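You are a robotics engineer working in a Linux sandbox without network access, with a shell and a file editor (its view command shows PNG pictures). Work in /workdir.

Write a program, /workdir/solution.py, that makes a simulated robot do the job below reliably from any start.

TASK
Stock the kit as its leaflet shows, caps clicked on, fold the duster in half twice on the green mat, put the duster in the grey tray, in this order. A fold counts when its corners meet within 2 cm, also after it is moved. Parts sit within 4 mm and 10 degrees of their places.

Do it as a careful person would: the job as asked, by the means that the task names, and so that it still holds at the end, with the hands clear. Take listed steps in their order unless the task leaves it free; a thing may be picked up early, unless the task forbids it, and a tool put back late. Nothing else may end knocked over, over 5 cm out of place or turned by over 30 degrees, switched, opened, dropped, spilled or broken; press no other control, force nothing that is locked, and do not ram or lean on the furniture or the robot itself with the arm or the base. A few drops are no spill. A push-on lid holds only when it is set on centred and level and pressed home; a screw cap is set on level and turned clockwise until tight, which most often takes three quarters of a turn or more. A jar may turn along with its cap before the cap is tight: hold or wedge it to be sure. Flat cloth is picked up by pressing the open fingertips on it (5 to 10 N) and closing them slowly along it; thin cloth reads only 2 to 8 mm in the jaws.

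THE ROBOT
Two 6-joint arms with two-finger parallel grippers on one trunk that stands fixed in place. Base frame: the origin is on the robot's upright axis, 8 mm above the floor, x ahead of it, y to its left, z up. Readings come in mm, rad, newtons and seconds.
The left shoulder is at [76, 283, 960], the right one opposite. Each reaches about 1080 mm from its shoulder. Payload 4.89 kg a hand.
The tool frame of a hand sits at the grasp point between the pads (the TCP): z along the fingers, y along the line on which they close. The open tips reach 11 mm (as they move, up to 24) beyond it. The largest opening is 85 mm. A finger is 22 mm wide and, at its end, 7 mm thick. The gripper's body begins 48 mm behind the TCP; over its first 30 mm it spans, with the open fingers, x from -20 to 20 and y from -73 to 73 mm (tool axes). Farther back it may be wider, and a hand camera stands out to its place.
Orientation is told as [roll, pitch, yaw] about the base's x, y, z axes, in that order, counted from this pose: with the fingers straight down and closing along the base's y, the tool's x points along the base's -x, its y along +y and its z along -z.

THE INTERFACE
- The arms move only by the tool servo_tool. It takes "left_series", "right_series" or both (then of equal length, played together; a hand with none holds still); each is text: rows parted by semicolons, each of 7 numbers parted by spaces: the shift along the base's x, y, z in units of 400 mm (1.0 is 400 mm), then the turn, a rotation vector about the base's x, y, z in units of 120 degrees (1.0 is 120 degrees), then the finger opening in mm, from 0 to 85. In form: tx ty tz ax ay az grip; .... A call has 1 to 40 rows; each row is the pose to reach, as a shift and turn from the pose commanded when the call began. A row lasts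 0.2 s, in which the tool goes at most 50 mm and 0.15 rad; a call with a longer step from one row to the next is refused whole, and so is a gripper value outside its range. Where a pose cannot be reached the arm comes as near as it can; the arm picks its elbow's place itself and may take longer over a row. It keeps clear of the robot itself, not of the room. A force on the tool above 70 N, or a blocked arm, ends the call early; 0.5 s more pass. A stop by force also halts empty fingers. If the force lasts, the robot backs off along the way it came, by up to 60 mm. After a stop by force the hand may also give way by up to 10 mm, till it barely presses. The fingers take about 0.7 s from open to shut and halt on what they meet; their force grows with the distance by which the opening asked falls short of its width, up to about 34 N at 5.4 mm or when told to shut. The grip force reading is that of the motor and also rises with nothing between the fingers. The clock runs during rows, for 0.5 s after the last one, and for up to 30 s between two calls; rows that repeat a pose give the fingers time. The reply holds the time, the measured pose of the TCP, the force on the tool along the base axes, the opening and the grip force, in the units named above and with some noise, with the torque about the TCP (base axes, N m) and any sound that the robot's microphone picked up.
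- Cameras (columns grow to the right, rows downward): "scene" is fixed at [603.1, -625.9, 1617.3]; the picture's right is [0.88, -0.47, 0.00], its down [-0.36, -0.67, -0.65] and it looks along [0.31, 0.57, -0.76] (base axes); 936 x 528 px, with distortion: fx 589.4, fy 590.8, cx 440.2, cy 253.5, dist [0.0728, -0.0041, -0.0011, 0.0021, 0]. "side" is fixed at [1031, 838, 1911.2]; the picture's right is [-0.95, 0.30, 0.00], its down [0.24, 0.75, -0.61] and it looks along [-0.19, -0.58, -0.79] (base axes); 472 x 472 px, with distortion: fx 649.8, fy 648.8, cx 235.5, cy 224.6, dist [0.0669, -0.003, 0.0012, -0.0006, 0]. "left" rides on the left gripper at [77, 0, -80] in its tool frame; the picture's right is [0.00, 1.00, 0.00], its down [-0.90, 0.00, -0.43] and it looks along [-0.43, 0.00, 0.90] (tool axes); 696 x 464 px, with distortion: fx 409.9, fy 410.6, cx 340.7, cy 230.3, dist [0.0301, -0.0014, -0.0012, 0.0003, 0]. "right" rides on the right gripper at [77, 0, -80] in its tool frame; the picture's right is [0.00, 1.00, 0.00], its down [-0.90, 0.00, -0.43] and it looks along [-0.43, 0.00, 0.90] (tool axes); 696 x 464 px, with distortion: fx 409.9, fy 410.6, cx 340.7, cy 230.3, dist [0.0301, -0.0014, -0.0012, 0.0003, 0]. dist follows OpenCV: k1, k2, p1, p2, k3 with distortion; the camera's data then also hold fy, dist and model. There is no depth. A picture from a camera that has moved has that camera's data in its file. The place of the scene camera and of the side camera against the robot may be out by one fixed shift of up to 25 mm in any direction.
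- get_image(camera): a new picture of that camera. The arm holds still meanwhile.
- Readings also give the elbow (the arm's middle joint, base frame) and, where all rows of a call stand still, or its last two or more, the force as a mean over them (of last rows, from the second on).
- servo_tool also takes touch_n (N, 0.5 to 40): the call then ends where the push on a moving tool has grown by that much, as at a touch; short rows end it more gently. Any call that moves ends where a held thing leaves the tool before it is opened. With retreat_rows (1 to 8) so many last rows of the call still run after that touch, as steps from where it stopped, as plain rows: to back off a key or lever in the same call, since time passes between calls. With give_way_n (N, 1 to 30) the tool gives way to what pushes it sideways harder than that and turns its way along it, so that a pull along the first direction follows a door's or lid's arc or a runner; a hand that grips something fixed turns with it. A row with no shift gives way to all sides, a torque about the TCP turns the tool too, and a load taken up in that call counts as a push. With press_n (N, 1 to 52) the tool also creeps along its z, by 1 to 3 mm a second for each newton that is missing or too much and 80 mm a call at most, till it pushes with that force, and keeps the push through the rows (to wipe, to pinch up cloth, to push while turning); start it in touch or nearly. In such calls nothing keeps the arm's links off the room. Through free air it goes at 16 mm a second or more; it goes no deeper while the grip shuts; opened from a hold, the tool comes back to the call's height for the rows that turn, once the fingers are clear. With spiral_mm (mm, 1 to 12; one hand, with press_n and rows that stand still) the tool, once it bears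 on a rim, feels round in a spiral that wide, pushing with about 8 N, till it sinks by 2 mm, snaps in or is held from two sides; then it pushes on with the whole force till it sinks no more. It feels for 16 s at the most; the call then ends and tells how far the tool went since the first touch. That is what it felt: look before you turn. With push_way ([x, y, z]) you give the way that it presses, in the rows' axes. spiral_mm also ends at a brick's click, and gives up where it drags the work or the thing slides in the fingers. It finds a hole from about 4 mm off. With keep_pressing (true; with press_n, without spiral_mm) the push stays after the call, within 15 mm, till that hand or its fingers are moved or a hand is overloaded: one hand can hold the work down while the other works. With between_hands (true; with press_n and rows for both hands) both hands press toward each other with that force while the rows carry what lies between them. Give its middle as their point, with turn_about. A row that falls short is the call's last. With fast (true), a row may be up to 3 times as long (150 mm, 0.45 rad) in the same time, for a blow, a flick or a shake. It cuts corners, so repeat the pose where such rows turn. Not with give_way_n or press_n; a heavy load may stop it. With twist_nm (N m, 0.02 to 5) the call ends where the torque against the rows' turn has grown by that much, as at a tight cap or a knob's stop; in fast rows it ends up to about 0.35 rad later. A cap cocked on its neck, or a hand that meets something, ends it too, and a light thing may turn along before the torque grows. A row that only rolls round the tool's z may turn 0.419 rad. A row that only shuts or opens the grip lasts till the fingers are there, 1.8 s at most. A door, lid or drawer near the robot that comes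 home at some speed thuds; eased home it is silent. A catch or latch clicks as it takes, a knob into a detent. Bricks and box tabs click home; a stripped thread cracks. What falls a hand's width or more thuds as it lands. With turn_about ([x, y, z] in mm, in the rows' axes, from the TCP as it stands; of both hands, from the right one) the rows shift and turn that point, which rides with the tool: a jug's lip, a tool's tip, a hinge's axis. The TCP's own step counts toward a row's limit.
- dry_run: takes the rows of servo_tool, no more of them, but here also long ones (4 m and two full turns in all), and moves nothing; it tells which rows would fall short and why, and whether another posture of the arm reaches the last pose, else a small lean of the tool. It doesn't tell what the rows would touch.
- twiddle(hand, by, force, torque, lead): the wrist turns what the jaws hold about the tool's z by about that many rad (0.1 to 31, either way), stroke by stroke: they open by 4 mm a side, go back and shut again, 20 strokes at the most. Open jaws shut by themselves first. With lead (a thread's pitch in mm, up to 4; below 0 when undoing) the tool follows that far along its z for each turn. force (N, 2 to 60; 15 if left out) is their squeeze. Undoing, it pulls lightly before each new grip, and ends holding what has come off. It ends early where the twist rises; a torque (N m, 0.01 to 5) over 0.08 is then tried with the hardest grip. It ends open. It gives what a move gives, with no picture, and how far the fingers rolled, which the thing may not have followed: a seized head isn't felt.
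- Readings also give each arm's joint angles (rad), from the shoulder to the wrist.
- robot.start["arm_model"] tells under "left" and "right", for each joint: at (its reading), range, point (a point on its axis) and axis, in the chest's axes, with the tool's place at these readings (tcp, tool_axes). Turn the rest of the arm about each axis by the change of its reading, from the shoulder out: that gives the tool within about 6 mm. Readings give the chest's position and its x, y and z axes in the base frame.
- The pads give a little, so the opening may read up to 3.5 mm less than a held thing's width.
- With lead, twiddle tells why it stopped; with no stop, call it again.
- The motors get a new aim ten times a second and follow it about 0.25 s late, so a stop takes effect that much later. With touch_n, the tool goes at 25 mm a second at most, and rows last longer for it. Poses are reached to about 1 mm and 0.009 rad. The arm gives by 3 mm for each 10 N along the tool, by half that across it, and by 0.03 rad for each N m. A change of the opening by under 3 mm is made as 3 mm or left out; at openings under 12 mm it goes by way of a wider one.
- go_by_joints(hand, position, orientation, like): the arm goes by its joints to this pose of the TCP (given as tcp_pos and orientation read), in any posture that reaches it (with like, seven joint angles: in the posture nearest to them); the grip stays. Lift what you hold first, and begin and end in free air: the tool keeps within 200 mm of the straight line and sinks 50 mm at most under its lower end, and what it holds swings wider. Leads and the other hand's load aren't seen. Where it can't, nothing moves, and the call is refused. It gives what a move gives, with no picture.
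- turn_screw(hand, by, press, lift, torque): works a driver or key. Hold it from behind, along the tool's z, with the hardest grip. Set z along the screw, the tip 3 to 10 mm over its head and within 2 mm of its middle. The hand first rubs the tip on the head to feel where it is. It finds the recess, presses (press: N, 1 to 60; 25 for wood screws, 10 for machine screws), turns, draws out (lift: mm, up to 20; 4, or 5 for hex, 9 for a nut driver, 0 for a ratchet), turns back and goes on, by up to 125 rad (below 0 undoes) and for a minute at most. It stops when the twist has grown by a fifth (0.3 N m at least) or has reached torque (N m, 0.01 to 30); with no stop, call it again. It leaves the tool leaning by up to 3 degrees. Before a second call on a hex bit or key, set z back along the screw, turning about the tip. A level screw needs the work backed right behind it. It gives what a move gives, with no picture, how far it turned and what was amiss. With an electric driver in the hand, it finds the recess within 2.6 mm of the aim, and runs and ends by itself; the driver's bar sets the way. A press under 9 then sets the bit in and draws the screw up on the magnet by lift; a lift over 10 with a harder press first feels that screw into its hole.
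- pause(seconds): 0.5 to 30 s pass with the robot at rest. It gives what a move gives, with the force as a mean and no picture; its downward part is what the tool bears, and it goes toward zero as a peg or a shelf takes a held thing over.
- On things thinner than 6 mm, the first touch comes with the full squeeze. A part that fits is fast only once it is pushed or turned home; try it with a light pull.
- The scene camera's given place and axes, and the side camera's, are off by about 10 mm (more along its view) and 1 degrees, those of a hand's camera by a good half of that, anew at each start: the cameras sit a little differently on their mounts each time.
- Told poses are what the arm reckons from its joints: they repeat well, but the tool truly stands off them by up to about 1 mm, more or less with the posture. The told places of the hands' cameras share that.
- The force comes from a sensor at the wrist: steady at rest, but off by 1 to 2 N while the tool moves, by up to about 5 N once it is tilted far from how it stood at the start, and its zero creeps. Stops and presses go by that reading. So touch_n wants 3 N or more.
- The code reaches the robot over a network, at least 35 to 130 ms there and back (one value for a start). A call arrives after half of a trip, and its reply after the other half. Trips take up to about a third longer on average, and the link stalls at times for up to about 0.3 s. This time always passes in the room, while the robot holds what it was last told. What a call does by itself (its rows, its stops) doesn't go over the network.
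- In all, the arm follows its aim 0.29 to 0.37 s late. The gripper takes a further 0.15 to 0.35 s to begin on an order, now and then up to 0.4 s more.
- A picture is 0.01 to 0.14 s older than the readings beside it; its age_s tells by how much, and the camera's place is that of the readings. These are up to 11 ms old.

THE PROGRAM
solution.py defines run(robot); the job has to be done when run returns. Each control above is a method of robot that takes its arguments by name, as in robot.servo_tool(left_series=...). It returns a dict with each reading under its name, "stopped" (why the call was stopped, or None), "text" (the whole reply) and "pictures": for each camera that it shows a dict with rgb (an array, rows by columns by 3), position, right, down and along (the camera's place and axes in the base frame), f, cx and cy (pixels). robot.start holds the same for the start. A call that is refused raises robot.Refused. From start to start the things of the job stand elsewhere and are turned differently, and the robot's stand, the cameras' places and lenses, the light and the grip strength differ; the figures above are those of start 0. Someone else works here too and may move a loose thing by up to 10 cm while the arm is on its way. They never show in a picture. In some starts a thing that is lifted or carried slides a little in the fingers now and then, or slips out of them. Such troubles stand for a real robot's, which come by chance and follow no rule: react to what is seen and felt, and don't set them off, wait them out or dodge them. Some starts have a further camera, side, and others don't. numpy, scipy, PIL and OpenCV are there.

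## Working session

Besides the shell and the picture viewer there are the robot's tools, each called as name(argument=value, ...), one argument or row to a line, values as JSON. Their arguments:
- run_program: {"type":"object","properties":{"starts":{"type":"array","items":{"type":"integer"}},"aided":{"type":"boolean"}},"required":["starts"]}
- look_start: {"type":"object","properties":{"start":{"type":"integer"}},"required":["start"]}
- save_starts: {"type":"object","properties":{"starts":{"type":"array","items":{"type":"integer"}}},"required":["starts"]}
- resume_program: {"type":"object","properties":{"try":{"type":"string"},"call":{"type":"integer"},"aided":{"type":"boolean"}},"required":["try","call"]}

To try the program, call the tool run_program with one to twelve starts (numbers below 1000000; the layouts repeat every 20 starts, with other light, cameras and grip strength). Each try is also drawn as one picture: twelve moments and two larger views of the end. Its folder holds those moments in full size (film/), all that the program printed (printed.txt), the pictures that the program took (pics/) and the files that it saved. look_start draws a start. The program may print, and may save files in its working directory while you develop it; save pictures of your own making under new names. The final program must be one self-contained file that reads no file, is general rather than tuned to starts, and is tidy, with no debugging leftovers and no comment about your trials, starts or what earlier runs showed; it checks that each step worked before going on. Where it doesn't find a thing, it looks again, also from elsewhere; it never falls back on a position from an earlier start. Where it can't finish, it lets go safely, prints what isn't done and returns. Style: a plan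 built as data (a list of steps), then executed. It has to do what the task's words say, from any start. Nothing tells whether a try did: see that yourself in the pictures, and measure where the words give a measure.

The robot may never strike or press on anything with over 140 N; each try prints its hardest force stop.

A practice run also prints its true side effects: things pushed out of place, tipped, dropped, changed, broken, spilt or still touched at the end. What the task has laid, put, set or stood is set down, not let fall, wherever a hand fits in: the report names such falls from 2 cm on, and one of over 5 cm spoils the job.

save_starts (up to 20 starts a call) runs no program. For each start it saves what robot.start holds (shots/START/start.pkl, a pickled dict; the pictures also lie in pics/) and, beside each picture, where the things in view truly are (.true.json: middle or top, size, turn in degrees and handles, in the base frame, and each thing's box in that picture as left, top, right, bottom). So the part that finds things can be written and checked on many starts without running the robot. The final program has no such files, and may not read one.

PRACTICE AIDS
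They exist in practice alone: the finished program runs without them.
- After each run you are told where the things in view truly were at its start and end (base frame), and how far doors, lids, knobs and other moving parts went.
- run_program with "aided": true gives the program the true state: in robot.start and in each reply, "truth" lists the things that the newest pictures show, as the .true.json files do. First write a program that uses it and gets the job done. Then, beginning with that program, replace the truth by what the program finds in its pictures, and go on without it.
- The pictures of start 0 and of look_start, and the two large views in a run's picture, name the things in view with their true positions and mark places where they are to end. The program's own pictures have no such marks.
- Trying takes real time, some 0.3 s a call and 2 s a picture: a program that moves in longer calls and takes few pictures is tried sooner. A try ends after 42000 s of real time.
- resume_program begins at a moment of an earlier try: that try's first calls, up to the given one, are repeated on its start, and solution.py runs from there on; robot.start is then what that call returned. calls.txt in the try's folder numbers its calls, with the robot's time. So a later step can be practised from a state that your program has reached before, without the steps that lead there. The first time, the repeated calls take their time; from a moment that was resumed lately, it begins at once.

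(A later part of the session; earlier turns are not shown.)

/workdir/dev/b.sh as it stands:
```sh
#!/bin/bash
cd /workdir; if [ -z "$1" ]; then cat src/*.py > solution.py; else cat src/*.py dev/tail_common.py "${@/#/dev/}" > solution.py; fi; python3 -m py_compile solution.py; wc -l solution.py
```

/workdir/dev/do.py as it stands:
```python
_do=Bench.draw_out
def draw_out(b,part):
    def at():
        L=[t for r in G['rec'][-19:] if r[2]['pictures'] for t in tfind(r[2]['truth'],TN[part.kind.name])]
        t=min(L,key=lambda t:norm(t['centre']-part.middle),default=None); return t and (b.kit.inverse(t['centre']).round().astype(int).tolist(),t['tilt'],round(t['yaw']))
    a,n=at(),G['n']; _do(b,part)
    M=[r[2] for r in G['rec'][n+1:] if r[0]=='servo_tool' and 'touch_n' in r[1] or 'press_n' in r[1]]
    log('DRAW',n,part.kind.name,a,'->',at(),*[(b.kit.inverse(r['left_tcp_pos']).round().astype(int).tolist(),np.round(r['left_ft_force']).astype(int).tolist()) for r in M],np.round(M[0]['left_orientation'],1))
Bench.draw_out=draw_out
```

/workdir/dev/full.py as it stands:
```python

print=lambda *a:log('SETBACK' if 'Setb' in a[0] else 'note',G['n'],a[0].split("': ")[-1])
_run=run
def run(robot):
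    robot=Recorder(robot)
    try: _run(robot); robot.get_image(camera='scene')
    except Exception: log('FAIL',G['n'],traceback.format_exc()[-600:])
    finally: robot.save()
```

run_program(
  starts=[7012,7013,7014,7015,7016,7017,7018,7019,6144,7033,7035,7022],
  aided=true,
)

```text
start 7012: the program ran to its end; ended at 669 s after 408 calls; force stops 0; side effects: none; picture: runs/107_start7012/film.png
truly, at the start (base frame, mm): contact cleaner bottle middle [540.0, 505.0, 774.0], turned -143.0 degrees; screen cleaner bottle middle [668.0, 554.0, 774.0], turned 175.0 degrees; swab tube middle [608.0, 555.0, 774.0], turned 59.0 degrees; soft brush middle [689.0, 410.0, 792.0], turned -78.0 degrees; brass brush middle [748.0, 422.0, 792.0], turned -78.0 degrees; contact pen middle [806.0, 434.0, 789.0], turned -78.0 degrees; bottle cap middle [484.0, 244.0, 743.0], turned -153.0 degrees; bottle cap middle [577.0, 452.0, 743.0], turned 100.0 degrees; bottle cap middle [524.0, 413.0, 743.0], turned 31.0 degrees; pen cap middle [629.0, 452.0, 743.0], turned -89.0 degrees; duster middle [776.0, -107.0, 737.0], its own corners [[565.0, -7.0, 736.0], [668.0, -318.0, 736.0], [982.0, -201.0, 736.0], [886.0, 85.0, 736.0]], 97% lying open; green mat top [779.0, -134.0, 735.0], turned -80.0 degrees; grey tray top [652.0, 209.0, 738.0], turned -80.0 degrees; small microphone middle [491.0, 602.0, 749.0], turned -83.0 degrees; small microphone middle [601.0, 622.0, 749.0], turned -78.0 degrees; brush holder middle [748.0, 422.0, 748.0], turned -78.0 degrees
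truly, at the end (base frame, mm): contact cleaner bottle middle [784.0, 328.0, 782.0], turned -158.0 degrees; screen cleaner bottle middle [791.0, 283.0, 782.0], turned 91.0 degrees; swab tube middle [799.0, 241.0, 782.0], turned -43.0 degrees; soft brush middle [804.0, 208.0, 794.0], turned -156.0 degrees; brass brush middle [811.0, 176.0, 794.0], turned -144.0 degrees; contact pen middle [817.0, 140.0, 791.0], turned -152.0 degrees; bottle cap middle [799.0, 241.0, 819.0], turned 153.0 degrees; bottle cap middle [784.0, 328.0, 819.0], turned 66.0 degrees; bottle cap middle [791.0, 283.0, 819.0], turned -29.0 degrees; pen cap middle [817.0, 140.0, 833.0], turned -103.0 degrees; duster middle [648.0, 199.0, 742.0], its own corners [[594.0, 102.0, 739.0], [593.0, 96.0, 744.0], [597.0, 100.0, 742.0], [600.0, 101.0, 741.0]], 26% lying open; green mat top [779.0, -134.0, 735.0], turned -80.0 degrees; grey tray top [652.0, 209.0, 738.0], turned -80.0 degrees; small microphone middle [491.0, 602.0, 749.0], turned -83.0 degrees; spare battery pack middle [455.0, 718.0, 777.0], turned -80.0 degrees; small microphone middle [601.0, 622.0, 749.0], turned -78.0 degrees

start 7013: the program ran to its end; ended at 670 s after 410 calls; force stops 0; side effects: none; picture: runs/107_start7013/film.png
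truly, at the start (base frame, mm): contact cleaner bottle middle [743.0, 351.0, 783.0], turned 115.0 degrees; screen cleaner bottle middle [592.0, 304.0, 783.0], turned -23.0 degrees; swab tube middle [883.0, 256.0, 783.0], turned -154.0 degrees; soft brush middle [730.0, 189.0, 801.0], turned -97.0 degrees; brass brush middle [790.0, 182.0, 801.0], turned -97.0 degrees; contact pen middle [849.0, 174.0, 798.0], turned -97.0 degrees; bottle cap middle [699.0, 265.0, 752.0], turned 20.0 degrees; bottle cap middle [566.0, 374.0, 752.0], turned 105.0 degrees; bottle cap middle [575.0, 222.0, 752.0], turned -23.0 degrees; pen cap middle [801.0, 246.0, 752.0], turned -173.0 degrees; duster middle [630.0, -329.0, 745.0], its own corners [[462.0, -168.0, 745.0], [461.0, -495.0, 744.0], [796.0, -483.0, 744.0], [795.0, -182.0, 744.0]], 97% lying open; green mat top [631.0, -329.0, 743.0], turned -100.0 degrees; grey tray top [631.0, 37.0, 747.0], turned -100.0 degrees; small microphone middle [727.0, 442.0, 757.0], turned -98.0 degrees; small microphone middle [617.0, 462.0, 757.0], turned -103.0 degrees; tall battery pack middle [776.0, 555.0, 805.0], turned -100.0 degrees
truly, at the end (base frame, mm): contact cleaner bottle middle [795.0, 102.0, 791.0], turned 79.0 degrees; screen cleaner bottle middle [788.0, 58.0, 791.0], turned -108.0 degrees; swab tube middle [780.0, 17.0, 791.0], turned 110.0 degrees; soft brush middle [774.0, -17.0, 803.0], turned -175.0 degrees; brass brush middle [769.0, -49.0, 803.0], turned -163.0 degrees; contact pen middle [761.0, -83.0, 800.0], turned 155.0 degrees; bottle cap middle [795.0, 102.0, 828.0], turned -24.0 degrees; bottle cap middle [780.0, 17.0, 828.0], turned 15.0 degrees; bottle cap middle [788.0, 58.0, 828.0], turned -83.0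 degrees; pen cap middle [761.0, -83.0, 841.0], turned -131.0 degrees; duster middle [624.0, 30.0, 750.0], its own corners [[543.0, -44.0, 747.0], [537.0, -46.0, 752.0], [542.0, -47.0, 750.0], [548.0, -47.0, 749.0]], 26% lying open; green mat top [631.0, -329.0, 743.0], turned -100.0 degrees; grey tray top [631.0, 37.0, 747.0], turned -100.0 degrees; spare battery pack middle [623.0, 582.0, 786.0], turned -100.0 degrees; spare battery pack middle [674.0, 573.0, 786.0], turned -100.0 degrees; small microphone middle [617.0, 462.0, 757.0], turned -103.0 degrees

start 7014: the program ran to its end; ended at 667 s after 417 calls; force stops 0; side effects: none; picture: runs/107_start7014/film.png
truly, at the start (base frame, mm): contact cleaner bottle middle [538.0, 260.0, 778.0], turned 92.0 degrees; screen cleaner bottle middle [615.0, 291.0, 778.0], turned -157.0 degrees; swab tube middle [932.0, 198.0, 778.0], turned -75.0 degrees; soft brush middle [700.0, 261.0, 796.0], turned -134.0 degrees; brass brush middle [744.0, 220.0, 796.0], turned -134.0 degrees; contact pen middle [787.0, 179.0, 793.0], turned -134.0 degrees; bottle cap middle [859.0, 192.0, 747.0], turned -73.0 degrees; bottle cap middle [627.0, 356.0, 747.0], turned -21.0 degrees; bottle cap middle [497.0, 128.0, 747.0], turned 77.0 degrees; pen cap middle [739.0, 336.0, 747.0], turned -98.0 degrees; duster middle [607.0, -305.0, 740.0], its own corners [[459.0, -125.0, 740.0], [419.0, -450.0, 739.0], [753.0, -479.0, 739.0], [788.0, -179.0, 739.0]], 96% lying open; green mat top [599.0, -330.0, 738.0], turned -105.0 degrees; grey tray top [628.0, 35.0, 742.0], turned -105.0 degrees; brush holder middle [744.0, 220.0, 752.0], turned -134.0 degrees; small microphone middle [646.0, 459.0, 753.0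], turned -108.0 degrees; cleaning kit middle [659.0, 27.0, 758.0], turned -105.0 degrees
truly, at the end (base frame, mm): contact cleaner bottle middle [797.0, 88.0, 786.0], turned 81.0 degrees; screen cleaner bottle middle [785.0, 44.0, 786.0], turned 119.0 degrees; swab tube middle [775.0, 2.0, 786.0], turned -171.0 degrees; soft brush middle [766.0, -31.0, 798.0], turned 136.0 degrees; brass brush middle [757.0, -62.0, 798.0], turned 151.0 degrees; contact pen middle [748.0, -97.0, 795.0], turned 124.0 degrees; bottle cap middle [797.0, 88.0, 823.0], turned -127.0 degrees; bottle cap middle [785.0, 44.0, 823.0], turned -95.0 degrees; bottle cap middle [775.0, 2.0, 823.0], turned 10.0 degrees; pen cap middle [748.0, -97.0, 837.0], turned -153.0 degrees; duster middle [620.0, 25.0, 746.0], its own corners [[531.0, -38.0, 743.0], [527.0, -33.0, 748.0], [529.0, -43.0, 746.0], [528.0, -41.0, 745.0]], 26% lying open; green mat top [599.0, -330.0, 738.0], turned -105.0 degrees; grey tray top [628.0, 35.0, 742.0], turned -105.0 degrees; small microphone middle [646.0, 459.0, 753.0], turned -108.0 degrees; tall battery pack middle [813.0, 539.0, 800.0], turned -105.0 degrees; small microphone middle [754.0, 431.0, 753.0], turned -103.0 degrees

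start 7015: the program ran to its end; ended at 799 s after 457 calls; force stops 0; side effects: none; picture: runs/107_start7015/film.png
truly, at the start (base frame, mm): contact cleaner bottle middle [660.0, 254.0, 767.0], turned -4.0 degrees; screen cleaner bottle middle [595.0, 168.0, 767.0], turned -52.0 degrees; swab tube middle [739.0, 215.0, 767.0], turned 67.0 degrees; soft brush middle [807.0, 264.0, 785.0], turned -89.0 degrees; brass brush middle [867.0, 266.0, 785.0], turned -89.0 degrees; contact pen middle [927.0, 267.0, 782.0], turned -89.0 degrees; bottle cap middle [644.0, 346.0, 736.0], turned 113.0 degrees; bottle cap middle [711.0, 392.0, 736.0], turned 151.0 degrees; bottle cap middle [785.0, 397.0, 736.0], turned -122.0 degrees; pen cap middle [999.0, 341.0, 736.0], turned -83.0 degrees; duster middle [907.0, -286.0, 729.0], its own corners [[698.0, -183.0, 729.0], [795.0, -496.0, 728.0], [1112.0, -384.0, 728.0], [1020.0, -97.0, 728.0]], 96% lying open; green mat top [896.0, -303.0, 727.0], turned -82.0 degrees; grey tray top [780.0, 44.0, 731.0], turned -82.0 degrees; small microphone middle [632.0, 442.0, 742.0], turned -85.0 degrees; small microphone middle [743.0, 458.0, 742.0], turned -80.0 degrees; spare battery pack middle [651.0, 566.0, 770.0], turned -82.0 degrees
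truly, at the end (base frame, mm): contact cleaner bottle middle [916.0, 159.0, 775.0], turned -7.0 degrees; screen cleaner bottle middle [922.0, 113.0, 775.0], turned -107.0 degrees; swab tube middle [927.0, 72.0, 775.0], turned 14.0 degrees; soft brush middle [932.0, 38.0, 787.0], turned -154.0 degrees; brass brush middle [938.0, 6.0, 787.0], turned -173.0 degrees; contact pen middle [942.0, -30.0, 784.0], turned -72.0 degrees; bottle cap middle [922.0, 113.0, 812.0], turned 53.0 degrees; bottle cap middle [927.0, 72.0, 812.0], turned 85.0 degrees; bottle cap middle [916.0, 159.0, 812.0], turned -138.0 degrees; pen cap middle [942.0, -30.0, 826.0], turned 163.0 degrees; duster middle [768.0, 40.0, 735.0], its own corners [[705.0, -49.0, 732.0], [701.0, -48.0, 737.0], [698.0, -51.0, 735.0], [703.0, -49.0, 734.0]], 26% lying open; green mat top [896.0, -303.0, 727.0], turned -82.0 degrees; grey tray top [780.0, 44.0, 731.0], turned -82.0 degrees; spare battery pack middle [600.0, 559.0, 770.0], turned -82.0 degrees; spare battery pack middle [651.0, 566.0, 770.0], turned -82.0 degrees; small microphone middle [632.0, 442.0, 742.0], turned -85.0 degrees

start 7016: the program ran to its end; ended at 696 s after 437 calls; force stops 0; side effects: none; picture: runs/107_start7016/film.png
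truly, at the start (base frame, mm): contact cleaner bottle middle [683.0, 311.0, 783.0], turned -150.0 degrees; screen cleaner bottle middle [835.0, 400.0, 783.0], turned 3.0 degrees; swab tube middle [979.0, 285.0, 783.0], turned 10.0 degrees; soft brush middle [781.0, 259.0, 801.0], turned -94.0 degrees; brass brush middle [840.0, 255.0, 801.0], turned -94.0 degrees; contact pen middle [900.0, 251.0, 798.0], turned -94.0 degrees; bottle cap middle [718.0, 427.0, 752.0], turned -1.0 degrees; bottle cap middle [713.0, 383.0, 752.0], turned 153.0 degrees; bottle cap middle [619.0, 307.0, 752.0], turned -80.0 degrees; pen cap middle [809.0, 332.0, 752.0], turned -10.0 degrees; duster middle [706.0, -277.0, 745.0], its own corners [[535.0, -119.0, 745.0], [540.0, -446.0, 744.0], [875.0, -428.0, 744.0], [868.0, -127.0, 744.0]], 97% lying open; green mat top [707.0, -277.0, 743.0], turned -99.0 degrees; grey tray top [700.0, 89.0, 747.0], turned -99.0 degrees; small microphone middle [677.0, 513.0, 758.0], turned -102.0 degrees; brush holder middle [840.0, 255.0, 757.0], turned -94.0 degrees; small microphone middle [788.0, 496.0, 758.0], turned -97.0 degrees
truly, at the end (base frame, mm): contact cleaner bottle middle [862.0, 157.0, 791.0], turned -162.0 degrees; screen cleaner bottle middle [855.0, 113.0, 791.0], turned -82.0 degrees; swab tube middle [849.0, 72.0, 791.0], turned -86.0 degrees; soft brush middle [843.0, 37.0, 803.0], turned 175.0 degrees; brass brush middle [839.0, 6.0, 803.0], turned 176.0 degrees; contact pen middle [833.0, -30.0, 800.0], turned -19.0 degrees; bottle cap middle [862.0, 157.0, 828.0], turned -110.0 degrees; bottle cap middle [855.0, 113.0, 828.0], turned 81.0 degrees; bottle cap middle [849.0, 72.0, 828.0], turned -152.0 degrees; pen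 cap middle [833.0, -30.0, 842.0], turned -156.0 degrees; duster middle [691.0, 82.0, 750.0], its own corners [[610.0, 8.0, 748.0], [605.0, 5.0, 753.0], [609.0, 5.0, 751.0], [614.0, 6.0, 749.0]], 26% lying open; green mat top [707.0, -277.0, 743.0], turned -99.0 degrees; grey tray top [700.0, 89.0, 747.0], turned -99.0 degrees; spare battery pack middle [681.0, 634.0, 786.0], turned -99.0 degrees; small microphone middle [677.0, 513.0, 758.0], turned -102.0 degrees; spare battery pack middle [733.0, 626.0, 786.0], turned -99.0 degrees

start 7017: the program ran to its end; ended at 697 s after 405 calls; force stops 0; side effects: none; picture: runs/107_start7017/film.png
truly, at the start (base frame, mm): contact cleaner bottle middle [670.0, 396.0, 771.0], turned 18.0 degrees; screen cleaner bottle middle [806.0, 422.0, 771.0], turned 2.0 degrees; swab tube middle [723.0, 390.0, 771.0], turned 104.0 degrees; soft brush middle [641.0, 298.0, 789.0], turned -88.0 degrees; brass brush middle [701.0, 300.0, 789.0], turned -88.0 degrees; contact pen middle [761.0, 302.0, 786.0], turned -88.0 degrees; bottle cap middle [777.0, 364.0, 740.0], turned 106.0 degrees; bottle cap middle [469.0, 274.0, 740.0], turned -22.0 degrees; bottle cap middle [618.0, 386.0, 740.0], turned 22.0 degrees; pen cap middle [566.0, 302.0, 740.0], turned -30.0 degrees; duster middle [671.0, -243.0, 733.0], its own corners [[475.0, -118.0, 733.0], [537.0, -439.0, 732.0], [864.0, -363.0, 732.0], [805.0, -68.0, 732.0]], 97% lying open; green mat top [672.0, -243.0, 731.0], turned -89.0 degrees; grey tray top [601.0, 116.0, 735.0], turned -89.0 degrees; small microphone middle [617.0, 531.0, 746.0], turned -87.0 degrees; small microphone middle [505.0, 530.0, 746.0], turned -92.0 degrees; tall battery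 pack middle [644.0, 652.0, 793.0], turned -89.0 degrees
truly, at the end (base frame, mm): contact cleaner bottle middle [750.0, 212.0, 779.0], turned 0.0 degrees; screen cleaner bottle middle [750.0, 167.0, 779.0], turned -82.0 degrees; swab tube middle [752.0, 125.0, 779.0], turned 8.0 degrees; soft brush middle [752.0, 90.0, 791.0], turned -160.0 degrees; brass brush middle [753.0, 58.0, 791.0], turned -148.0 degrees; contact pen middle [754.0, 22.0, 788.0], turned -163.0 degrees; bottle cap middle [750.0, 212.0, 816.0], turned -8.0 degrees; bottle cap middle [752.0, 125.0, 816.0], turned -64.0 degrees; bottle cap middle [750.0, 167.0, 816.0], turned -25.0 degrees; pen cap middle [754.0, 22.0, 830.0], turned -153.0 degrees; duster middle [593.0, 110.0, 738.0], its own corners [[522.0, 27.0, 736.0], [518.0, 23.0, 740.0], [523.0, 23.0, 739.0], [529.0, 25.0, 737.0]], 26% lying open; green mat top [672.0, -243.0, 731.0], turned -89.0 degrees; grey tray top [601.0, 116.0, 735.0], turned -89.0 degrees; spare battery pack middle [488.0, 649.0, 774.0], turned -89.0 degrees; spare battery pack middle [540.0, 650.0, 774.0], turned -89.0 degrees; small microphone middle [505.0, 530.0, 746.0], turned -92.0 degrees

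start 7018: the program ran to its end; ended at 738 s after 440 calls; force stops 0; side effects: none; picture: runs/107_start7018/film.png
truly, at the start (base frame, mm): contact cleaner bottle middle [480.0, 579.0, 769.0], turned 156.0 degrees; screen cleaner bottle middle [450.0, 515.0, 769.0], turned 2.0 degrees; swab tube middle [609.0, 620.0, 769.0], turned -115.0 degrees; soft brush middle [535.0, 520.0, 787.0], turned -93.0 degrees; brass brush middle [595.0, 517.0, 787.0], turned -93.0 degrees; contact pen middle [655.0, 514.0, 784.0], turned -93.0 degrees; bottle cap middle [356.0, 443.0, 738.0], turned 29.0 degrees; bottle cap middle [484.0, 642.0, 738.0], turned -59.0 degrees; bottle cap middle [719.0, 585.0, 738.0], turned 129.0 degrees; pen cap middle [746.0, 482.0, 738.0], turned 56.0 degrees; duster middle [649.0, -12.0, 731.0], its own corners [[436.0, 83.0, 731.0], [546.0, -226.0, 730.0], [858.0, -101.0, 730.0], [755.0, 182.0, 730.0]], 96% lying open; green mat top [645.0, -25.0, 729.0], turned -81.0 degrees; grey tray top [522.0, 319.0, 733.0], turned -81.0 degrees; small microphone middle [365.0, 714.0, 744.0], turned -84.0 degrees; small microphone middle [476.0, 732.0, 744.0], turned -79.0 degrees; brush holder middle [595.0, 517.0, 743.0], turned -93.0 degrees
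truly, at the end (base frame, mm): contact cleaner bottle middle [654.0, 436.0, 777.0], turned 174.0 degrees; screen cleaner bottle middle [661.0, 391.0, 777.0], turned 51.0 degrees; swab tube middle [668.0, 350.0, 777.0], turned 137.0 degrees; soft brush middle [675.0, 315.0, 789.0], turned 178.0 degrees; brass brush middle [680.0, 285.0, 789.0], turned -171.0 degrees; contact pen middle [685.0, 248.0, 786.0], turned 173.0 degrees; bottle cap middle [668.0, 350.0, 814.0], turned -30.0 degrees; bottle cap middle [654.0, 436.0, 814.0], turned -48.0 degrees; bottle cap middle [661.0, 391.0, 814.0], turned 174.0 degrees; pen cap middle [685.0, 248.0, 828.0], turned -15.0 degrees; duster middle [515.0, 308.0, 736.0], its own corners [[459.0, 214.0, 734.0], [454.0, 210.0, 739.0], [459.0, 212.0, 737.0], [463.0, 213.0, 735.0]], 26% lying open; green mat top [645.0, -25.0, 729.0], turned -81.0 degrees; grey tray top [522.0, 319.0, 733.0], turned -81.0 degrees; brush holder middle [595.0, 517.0, 743.0], turned -93.0 degrees; small microphone middle [476.0, 732.0, 744.0], turned -79.0 degrees; small microphone middle [365.0, 714.0, 744.0], turned -84.0 degrees

start 7019: the program ran to its end; ended at 695 s after 445 calls; force stops 0; side effects: none; picture: runs/107_start7019/film.png
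truly, at the start (base frame, mm): contact cleaner bottle middle [438.0, 512.0, 781.0], turned 43.0 degrees; screen cleaner bottle middle [536.0, 595.0, 781.0], turned -32.0 degrees; swab tube middle [542.0, 537.0, 781.0], turned 141.0 degrees; soft brush middle [614.0, 462.0, 799.0], turned -91.0 degrees; brass brush middle [674.0, 461.0, 799.0], turned -91.0 degrees; contact pen middle [734.0, 460.0, 796.0], turned -91.0 degrees; bottle cap middle [779.0, 569.0, 750.0], turned -127.0 degrees; bottle cap middle [710.0, 597.0, 750.0], turned -176.0 degrees; bottle cap middle [461.0, 447.0, 750.0], turned 112.0 degrees; pen cap middle [446.0, 622.0, 750.0], turned 98.0 degrees; duster middle [670.0, -63.0, 743.0], its own corners [[466.0, 49.0, 743.0], [550.0, -268.0, 742.0], [871.0, -169.0, 742.0], [791.0, 122.0, 742.0]], 97% lying open; green mat top [670.0, -72.0, 741.0], turned -84.0 degrees; grey tray top [569.0, 279.0, 745.0], turned -84.0 degrees; brush holder middle [674.0, 461.0, 755.0], turned -91.0 degrees; small microphone middle [437.0, 683.0, 755.0], turned -87.0 degrees; small microphone middle [549.0, 695.0, 755.0], turned -82.0 degrees
truly, at the end (base frame, mm): contact cleaner bottle middle [708.0, 389.0, 789.0], turned 73.0 degrees; screen cleaner bottle middle [713.0, 343.0, 789.0], turned -146.0 degrees; swab tube middle [717.0, 301.0, 789.0], turned 31.0 degrees; soft brush middle [721.0, 267.0, 801.0], turned -175.0 degrees; brass brush middle [724.0, 234.0, 801.0], turned -167.0 degrees; contact pen middle [728.0, 198.0, 798.0], turned -173.0 degrees; bottle cap middle [713.0, 343.0, 826.0], turned 149.0 degrees; bottle cap middle [708.0, 389.0, 826.0], turned -147.0 degrees; bottle cap middle [717.0, 301.0, 826.0], turned 32.0 degrees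; pen cap middle [728.0, 198.0, 839.0], turned -112.0 degrees; duster middle [560.0, 275.0, 748.0], its own corners [[501.0, 183.0, 746.0], [497.0, 180.0, 749.0], [501.0, 179.0, 747.0], [505.0, 181.0, 746.0]], 26% lying open; green mat top [670.0, -72.0, 741.0], turned -84.0 degrees; grey tray top [569.0, 279.0, 745.0], turned -84.0 degrees; small microphone middle [437.0, 683.0, 755.0], turned -87.0 degrees; small microphone middle [549.0, 695.0, 755.0], turned -82.0 degrees; spare battery pack middle [410.0, 801.0, 784.0], turned -84.0 degrees

start 6144: the program ran to its end; ended at 757 s after 446 calls; force stops 0; side effects: none; picture: runs/107_start6144/film.png
truly, at the start (base frame, mm): contact cleaner bottle middle [959.0, 324.0, 767.0], turned -121.0 degrees; screen cleaner bottle middle [609.0, 290.0, 767.0], turned 22.0 degrees; swab tube middle [709.0, 341.0, 767.0], turned -177.0 degrees; soft brush middle [809.0, 297.0, 785.0], turned -117.0 degrees; brass brush middle [863.0, 270.0, 785.0], turned -117.0 degrees; contact pen middle [916.0, 243.0, 782.0], turned -117.0 degrees; bottle cap middle [891.0, 402.0, 736.0], turned 32.0 degrees; bottle cap middle [1132.0, 197.0, 736.0], turned 37.0 degrees; bottle cap middle [726.0, 431.0, 736.0], turned -23.0 degrees; pen cap middle [824.0, 389.0, 736.0], turned -76.0 degrees; duster middle [567.0, -215.0, 730.0], its own corners [[462.0, -7.0, 729.0], [352.0, -315.0, 729.0], [672.0, -416.0, 729.0], [771.0, -132.0, 729.0]], 96% lying open; green mat top [557.0, -222.0, 728.0], turned -122.0 degrees; grey tray top [691.0, 119.0, 731.0], turned -122.0 degrees; brush holder middle [863.0, 270.0, 741.0], turned -117.0 degrees; cleaning kit middle [719.0, 101.0, 747.0], turned -122.0 degrees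; small microphone middle [834.0, 519.0, 742.0], turned -125.0 degrees
truly, at the end (base frame, mm): contact cleaner bottle middle [868.0, 119.0, 775.0], turned -133.0 degrees; screen cleaner bottle middle [844.0, 80.0, 775.0], turned 58.0 degrees; swab tube middle [822.0, 44.0, 775.0], turned -128.0 degrees; soft brush middle [804.0, 16.0, 787.0], turned -73.0 degrees; brass brush middle [787.0, -11.0, 787.0], turned -86.0 degrees; contact pen middle [768.0, -41.0, 784.0], turned -59.0 degrees; bottle cap middle [868.0, 119.0, 812.0], turned 31.0 degrees; bottle cap middle [822.0, 44.0, 812.0], turned 72.0 degrees; bottle cap middle [844.0, 80.0, 812.0], turned -11.0 degrees; pen cap middle [768.0, -41.0, 826.0], turned -135.0 degrees; duster middle [684.0, 113.0, 734.0], its own corners [[580.0, 75.0, 732.0], [576.0, 72.0, 737.0], [580.0, 71.0, 735.0], [583.0, 69.0, 734.0]], 26% lying open; green mat top [557.0, -222.0, 728.0], turned -122.0 degrees; grey tray top [691.0, 119.0, 731.0], turned -122.0 degrees

start 7033: the program ran to its end; ended at 647 s after 410 calls; force stops 0; side effects: none; picture: runs/107_start7033/film.png
truly, at the start (base frame, mm): contact cleaner bottle middle [743.0, 351.0, 779.0], turned 115.0 degrees; screen cleaner bottle middle [592.0, 304.0, 779.0], turned -23.0 degrees; swab tube middle [883.0, 256.0, 779.0], turned -154.0 degrees; soft brush middle [730.0, 189.0, 797.0], turned -97.0 degrees; brass brush middle [790.0, 182.0, 797.0], turned -97.0 degrees; contact pen middle [849.0, 174.0, 794.0], turned -97.0 degrees; bottle cap middle [699.0, 265.0, 748.0], turned 20.0 degrees; bottle cap middle [566.0, 374.0, 748.0], turned 105.0 degrees; bottle cap middle [575.0, 222.0, 748.0], turned -23.0 degrees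; pen cap middle [801.0, 246.0, 748.0], turned -173.0 degrees; duster middle [630.0, -329.0, 741.0], its own corners [[462.0, -168.0, 741.0], [461.0, -495.0, 740.0], [796.0, -483.0, 740.0], [795.0, -182.0, 740.0]], 97% lying open; green mat top [631.0, -329.0, 739.0], turned -100.0 degrees; grey tray top [631.0, 37.0, 743.0], turned -100.0 degrees; small microphone middle [617.0, 462.0, 754.0], turned -103.0 degrees; small microphone middle [727.0, 442.0, 754.0], turned -98.0 degrees; brush holder middle [790.0, 182.0, 753.0], turned -97.0 degrees
truly, at the end (base frame, mm): contact cleaner bottle middle [795.0, 103.0, 787.0], turned 76.0 degrees; screen cleaner bottle middle [787.0, 58.0, 787.0], turned -104.0 degrees; swab tube middle [779.0, 17.0, 787.0], turned 110.0 degrees; soft brush middle [773.0, -17.0, 799.0], turned 175.0 degrees; brass brush middle [768.0, -49.0, 799.0], turned -163.0 degrees; contact pen middle [761.0, -84.0, 796.0], turned 164.0 degrees; bottle cap middle [795.0, 103.0, 824.0], turned -22.0 degrees; bottle cap middle [779.0, 17.0, 824.0], turned 15.0 degrees; bottle cap middle [787.0, 58.0, 824.0], turned -83.0 degrees; pen cap middle [761.0, -84.0, 837.0], turned -109.0 degrees; duster middle [622.0, 36.0, 746.0], its own corners [[538.0, -36.0, 744.0], [534.0, -38.0, 748.0], [538.0, -39.0, 746.0], [542.0, -38.0, 745.0]], 26% lying open; green mat top [631.0, -329.0, 739.0], turned -100.0 degrees; grey tray top [631.0, 37.0, 743.0], turned -100.0 degrees; spare battery pack middle [623.0, 582.0, 782.0], turned -100.0 degrees; spare battery pack middle [674.0, 573.0, 782.0], turned -100.0 degrees; small microphone middle [617.0, 462.0, 754.0], turned -103.0 degrees

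start 7035: the program ran to its end; ended at 746 s after 447 calls; force stops 0; side effects: none; picture: runs/107_start7035/film.png
truly, at the start (base frame, mm): contact cleaner bottle middle [490.0, 381.0, 782.0], turned -4.0 degrees; screen cleaner bottle middle [425.0, 295.0, 782.0], turned -52.0 degrees; swab tube middle [569.0, 342.0, 782.0], turned 67.0 degrees; soft brush middle [637.0, 391.0, 800.0], turned -89.0 degrees; brass brush middle [697.0, 393.0, 800.0], turned -89.0 degrees; contact pen middle [757.0, 394.0, 797.0], turned -89.0 degrees; bottle cap middle [474.0, 474.0, 751.0], turned 113.0 degrees; bottle cap middle [541.0, 519.0, 751.0], turned 151.0 degrees; bottle cap middle [615.0, 524.0, 751.0], turned -122.0 degrees; pen cap middle [829.0, 468.0, 751.0], turned -83.0 degrees; duster middle [737.0, -159.0, 745.0], its own corners [[529.0, -56.0, 744.0], [625.0, -369.0, 744.0], [942.0, -257.0, 744.0], [850.0, 30.0, 744.0]], 96% lying open; green mat top [726.0, -176.0, 743.0], turned -82.0 degrees; grey tray top [610.0, 171.0, 746.0], turned -82.0 degrees; small microphone middle [462.0, 569.0, 757.0], turned -85.0 degrees; brush holder middle [697.0, 393.0, 756.0], turned -89.0 degrees; small microphone middle [573.0, 585.0, 757.0], turned -80.0 degrees
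truly, at the end (base frame, mm): contact cleaner bottle middle [745.0, 286.0, 790.0], turned -8.0 degrees; screen cleaner bottle middle [752.0, 240.0, 790.0], turned -111.0 degrees; swab tube middle [758.0, 199.0, 790.0], turned -17.0 degrees; soft brush middle [763.0, 165.0, 802.0], turned -168.0 degrees; brass brush middle [768.0, 133.0, 802.0], turned -150.0 degrees; contact pen middle [772.0, 97.0, 799.0], turned -163.0 degrees; bottle cap middle [758.0, 199.0, 827.0], turned -25.0 degrees; bottle cap middle [752.0, 240.0, 827.0], turned 79.0 degrees; bottle cap middle [745.0, 286.0, 827.0], turned 165.0 degrees; pen cap middle [772.0, 97.0, 841.0], turned -114.0 degrees; duster middle [604.0, 166.0, 749.0], its own corners [[546.0, 73.0, 747.0], [543.0, 70.0, 752.0], [548.0, 70.0, 750.0], [553.0, 72.0, 749.0]], 26% lying open; green mat top [726.0, -176.0, 743.0], turned -82.0 degrees; grey tray top [610.0, 171.0, 746.0], turned -82.0 degrees; small microphone middle [462.0, 569.0, 757.0], turned -85.0 degrees; spare battery pack middle [430.0, 686.0, 785.0], turned -82.0 degrees; spare battery pack middle [481.0, 693.0, 785.0], turned -82.0 degrees

start 7022: the program ran to its end; ended at 737 s after 446 calls; force stops 0; side effects: none; picture: runs/107_start7022/film.png
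truly, at the start (base frame, mm): contact cleaner bottle middle [813.0, 485.0, 773.0], turned -166.0 degrees; screen cleaner bottle middle [927.0, 416.0, 773.0], turned 39.0 degrees; swab tube middle [887.0, 475.0, 773.0], turned 114.0 degrees; soft brush middle [786.0, 331.0, 791.0], turned -92.0 degrees; brass brush middle [846.0, 329.0, 791.0], turned -92.0 degrees; contact pen middle [906.0, 327.0, 788.0], turned -92.0 degrees; bottle cap middle [672.0, 410.0, 742.0], turned -81.0 degrees; bottle cap middle [752.0, 422.0, 742.0], turned -167.0 degrees; bottle cap middle [617.0, 511.0, 742.0], turned 50.0 degrees; pen cap middle [598.0, 316.0, 742.0], turned -172.0 degrees; duster middle [728.0, -177.0, 735.0], its own corners [[548.0, -30.0, 735.0], [573.0, -356.0, 734.0], [906.0, -317.0, 734.0], [881.0, -17.0, 734.0]], 96% lying open; green mat top [728.0, -202.0, 733.0], turned -94.0 degrees; grey tray top [687.0, 162.0, 737.0], turned -94.0 degrees; small microphone middle [624.0, 582.0, 747.0], turned -97.0 degrees; cleaning kit middle [719.0, 160.0, 753.0], turned -94.0 degrees; small microphone middle [736.0, 575.0, 747.0], turned -92.0 degrees
truly, at the end (base frame, mm): contact cleaner bottle middle [842.0, 246.0, 781.0], turned 158.0 degrees; screen cleaner bottle middle [840.0, 201.0, 781.0], turned -36.0 degrees; swab tube middle [837.0, 158.0, 781.0], turned 13.0 degrees; soft brush middle [835.0, 123.0, 793.0], turned -177.0 degrees; brass brush middle [832.0, 92.0, 793.0], turned -159.0 degrees; contact pen middle [830.0, 56.0, 790.0], turned -169.0 degrees; bottle cap middle [842.0, 246.0, 818.0], turned -144.0 degrees; bottle cap middle [840.0, 201.0, 818.0], turned 115.0 degrees; bottle cap middle [837.0, 158.0, 818.0], turned -46.0 degrees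; pen cap middle [830.0, 56.0, 831.0], turned -78.0 degrees; duster middle [677.0, 153.0, 740.0], its own corners [[599.0, 75.0, 737.0], [598.0, 70.0, 742.0], [602.0, 70.0, 741.0], [604.0, 71.0, 739.0]], 26% lying open; green mat top [728.0, -202.0, 733.0], turned -94.0 degrees; grey tray top [687.0, 162.0, 737.0], turned -94.0 degrees; small microphone middle [624.0, 582.0, 747.0], turned -97.0 degrees; spare battery pack middle [616.0, 702.0, 776.0], turned -94.0 degrees; spare battery pack middle [668.0, 699.0, 776.0], turned -94.0 degrees
```

```bash
cd /workdir; for d in runs/107_*; do echo "== $d $(grep 'note N' $d/log.txt | awk '{printf "%s%s ", $3,$4}')"; grep -E "SETBACK|FAIL|Not done|thud" $d/log.txt | cut -c1-200; done
```

```text
== runs/107_start6144 [0,0]=14= [0,0]=8= 
== runs/107_start7012 [0,0]=14= [0,0]=9= 
== runs/107_start7013 [0,0]=11= [0,0]=11= 
== runs/107_start7014 [-5,6]=11= [-6,13]=15= [0,0]=10= 
== runs/107_start7015 [-9,7]=13= [-10,6]=14= [0,0]=8= 
== runs/107_start7016 [0,0]=9= [0,0]=10= 
== runs/107_start7017 [0,0]=12= [0,0]=12= 
== runs/107_start7018 [0,0]=12= [0,0]=10= 
== runs/107_start7019 [0,0]=14= [0,0]=9= 
SETBACK 186 the bottle cap is not in the jaws
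== runs/107_start7022 [0,0]=16= [0,0]=7= 
== runs/107_start7033 [0,0]=11= [0,0]=9= 
== runs/107_start7035 [0,0]=13= [0,0]=11= 
SETBACK 149 the bottle cap is not in the jaws
```

```bash
cd /workdir/dev; cat dr.py b1.py drs.sh; grep -h -B3 -A6 SETBACK ../runs/107_start7035/log.txt ../runs/107_start7019/log.txt | cut -c1-150; cd ../runs; grep -l -E "slipped|thud" */log.txt */printed.txt 2>/dev/null | tr '\n' ' '
```

```text
import random
_send=Rig.send
def send(rig,rows,**o):
    if G.get('drop') and len(rows.get('left',[]))>=3:
        G['drop']=False; L=rows['left']; k=G['rnd'].randrange(1,len(L)); g=L[0][2]
        rows={'left':[(s,t,g+(14 if i>=k else 0)) for i,(s,t,_) in enumerate(L[:k+3])]}
        _send(rig,rows); rig.pause(0.5); rig.grip('left',g); G['dropped']=True
        raise Setback(f'DROP row {k}/{len(L)}')
    return _send(rig,rows,**o)
Rig.send=send
@after(Bench,'fetch')
def _(r,b,kind,i):
    if (kind,i) not in G['seen']: G['seen'].add((kind,i)); G['drop']=G['rnd'].random()<0.45; G['kind']=kind
@after(Bench,'recover')
def _(r,b):
    log('note at',[(b.kit.inverse(t['centre']).round().astype(int).tolist(),t['tilt']) for t in tfind(G['T'],TN[G['kind'].name])] if 'kind' in G else '')
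_ex=execute
def execute(step,troubles):
    if 'rnd' not in G: G['rnd']=random.Random(SEED+int(sum(step.worker.rig.reply['left_tcp_pos'])*10+sum(step.worker.rig.robot.start['pictures']['scene']['position']))); G['seen']=set()
    if step.arguments and step.arguments[0] in CAP_SEAT and not step.worker.stacks[step.arguments[1]]: return True
    if not _ex(step,troubles): log('FAILED',G['n'],step.aim); G['fails']=G.get('fails',0)+1
    return G.get('fails',0)<2
SEED=1
_bp=build_plan
def build_plan(rig): return _bp(rig)[:-4]
#!/bin/bash
for d in /workdir/runs/$1_*; do echo "== ${d##*/}"; awk '/^ take/{k=$3" "$4} /DROP/{printf "%s %s %s ",$2,k,$5; p=1; next} /^note at/{if(p){gsub(/ /,""); print substr($0,7)}; p=0; next} /^SETBACK|^FAIL/{print "    " substr($0,1,80)}' $d/log.txt; done
     ! 131 heard: snap
  track 135 0 [1.   0.83 0.82 0.8  0.78 0.68] [ 0.81 -0.23  0.67] 0.1 [ 1.  -0.9  0.7] tilt 0/0 
  bore 141 1.07 [ 1.  -0.7  0.7] tilt 0/180
SETBACK 149 the bottle cap is not in the jaws
  track 154 None [0.99 0.79 0.86 1.   1.   1.  ] [ 0.9  -0.49  0.67] 0.2  
survey 172 6 
  bore 178 1.07 [0.9 0.2 0.7] tilt 0/180
 take 184 bottle cap price 0.4 lean 0.0 0.0 [ 0.9 -0.5 -0.3] tilt 0/0 21.6 29.5
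  track 187 1 [1.   0.82 0.87 0.62 0.   0.  ] [0.68 0.11 0.67] 0.1 [ 0.4 -0.2  0.7] tilt 0/0 held [ 0.2 -0.7  0.9] tilt 0/0
  lower 190 1.6 [ 0.4 -0.2  0.3] tilt 0/0
--
     ! 168 heard: snap
  track 172 1 [1.   1.   0.69 0.94 1.   0.85] [-0.    0.68 -0.48] -0.1 [ 0.3 -0.2 -0.5] tilt 0/0 
  bore 178 1.01 [ 0.5 -0.1 -0.5] tilt 0/180
SETBACK 186 the bottle cap is not in the jaws
  track 191 None [1.   1.   0.75 0.99 0.95 1.  ] [-0.1   1.02 -0.48] -0.2  
survey 209 5 
  bore 215 1.03 [ 0.3 -0.2 -0.5] tilt 0/180
 take 222 bottle cap price 0.5 lean 0.0 0.0 [ 1.2  0.3 -0.4] tilt 0/0 22.0 20.0
  track 225 2 [0.91 0.97 0.7  0.86 0.82 0.  ] [-0.58  1.32 -0.48] -0.3 [ 0.1  0.3 -0.5] tilt 0/0 held [ 1.2  0.  -0.4] tilt 0/0
  lower 231 10.1 [ 0.7 -0.1 -0.4] tilt 1/0
031_start15/log.txt 043_start18/log.txt 048_start110/log.txt 051_start46/log.txt 051_start53/log.txt 075_start2003/log.txt 088_start5000/log.txt 092_start3016/log.txt 093_start2000/log.txt 093_start2001/log.txt 093_start2002/log.txt 093_start2003/log.txt 093_start2005/log.txt 093_start2008/log.txt 093_start2010/log.txt 093_start2012/log.txt 
```

```bash
cd /workdir/dev; sed -i 's/^SEED=1/SEED=2/' dr.py; ./b.sh c_common.py full.py b1.py dr.py do.py
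```

```text
1924 solution.py
```

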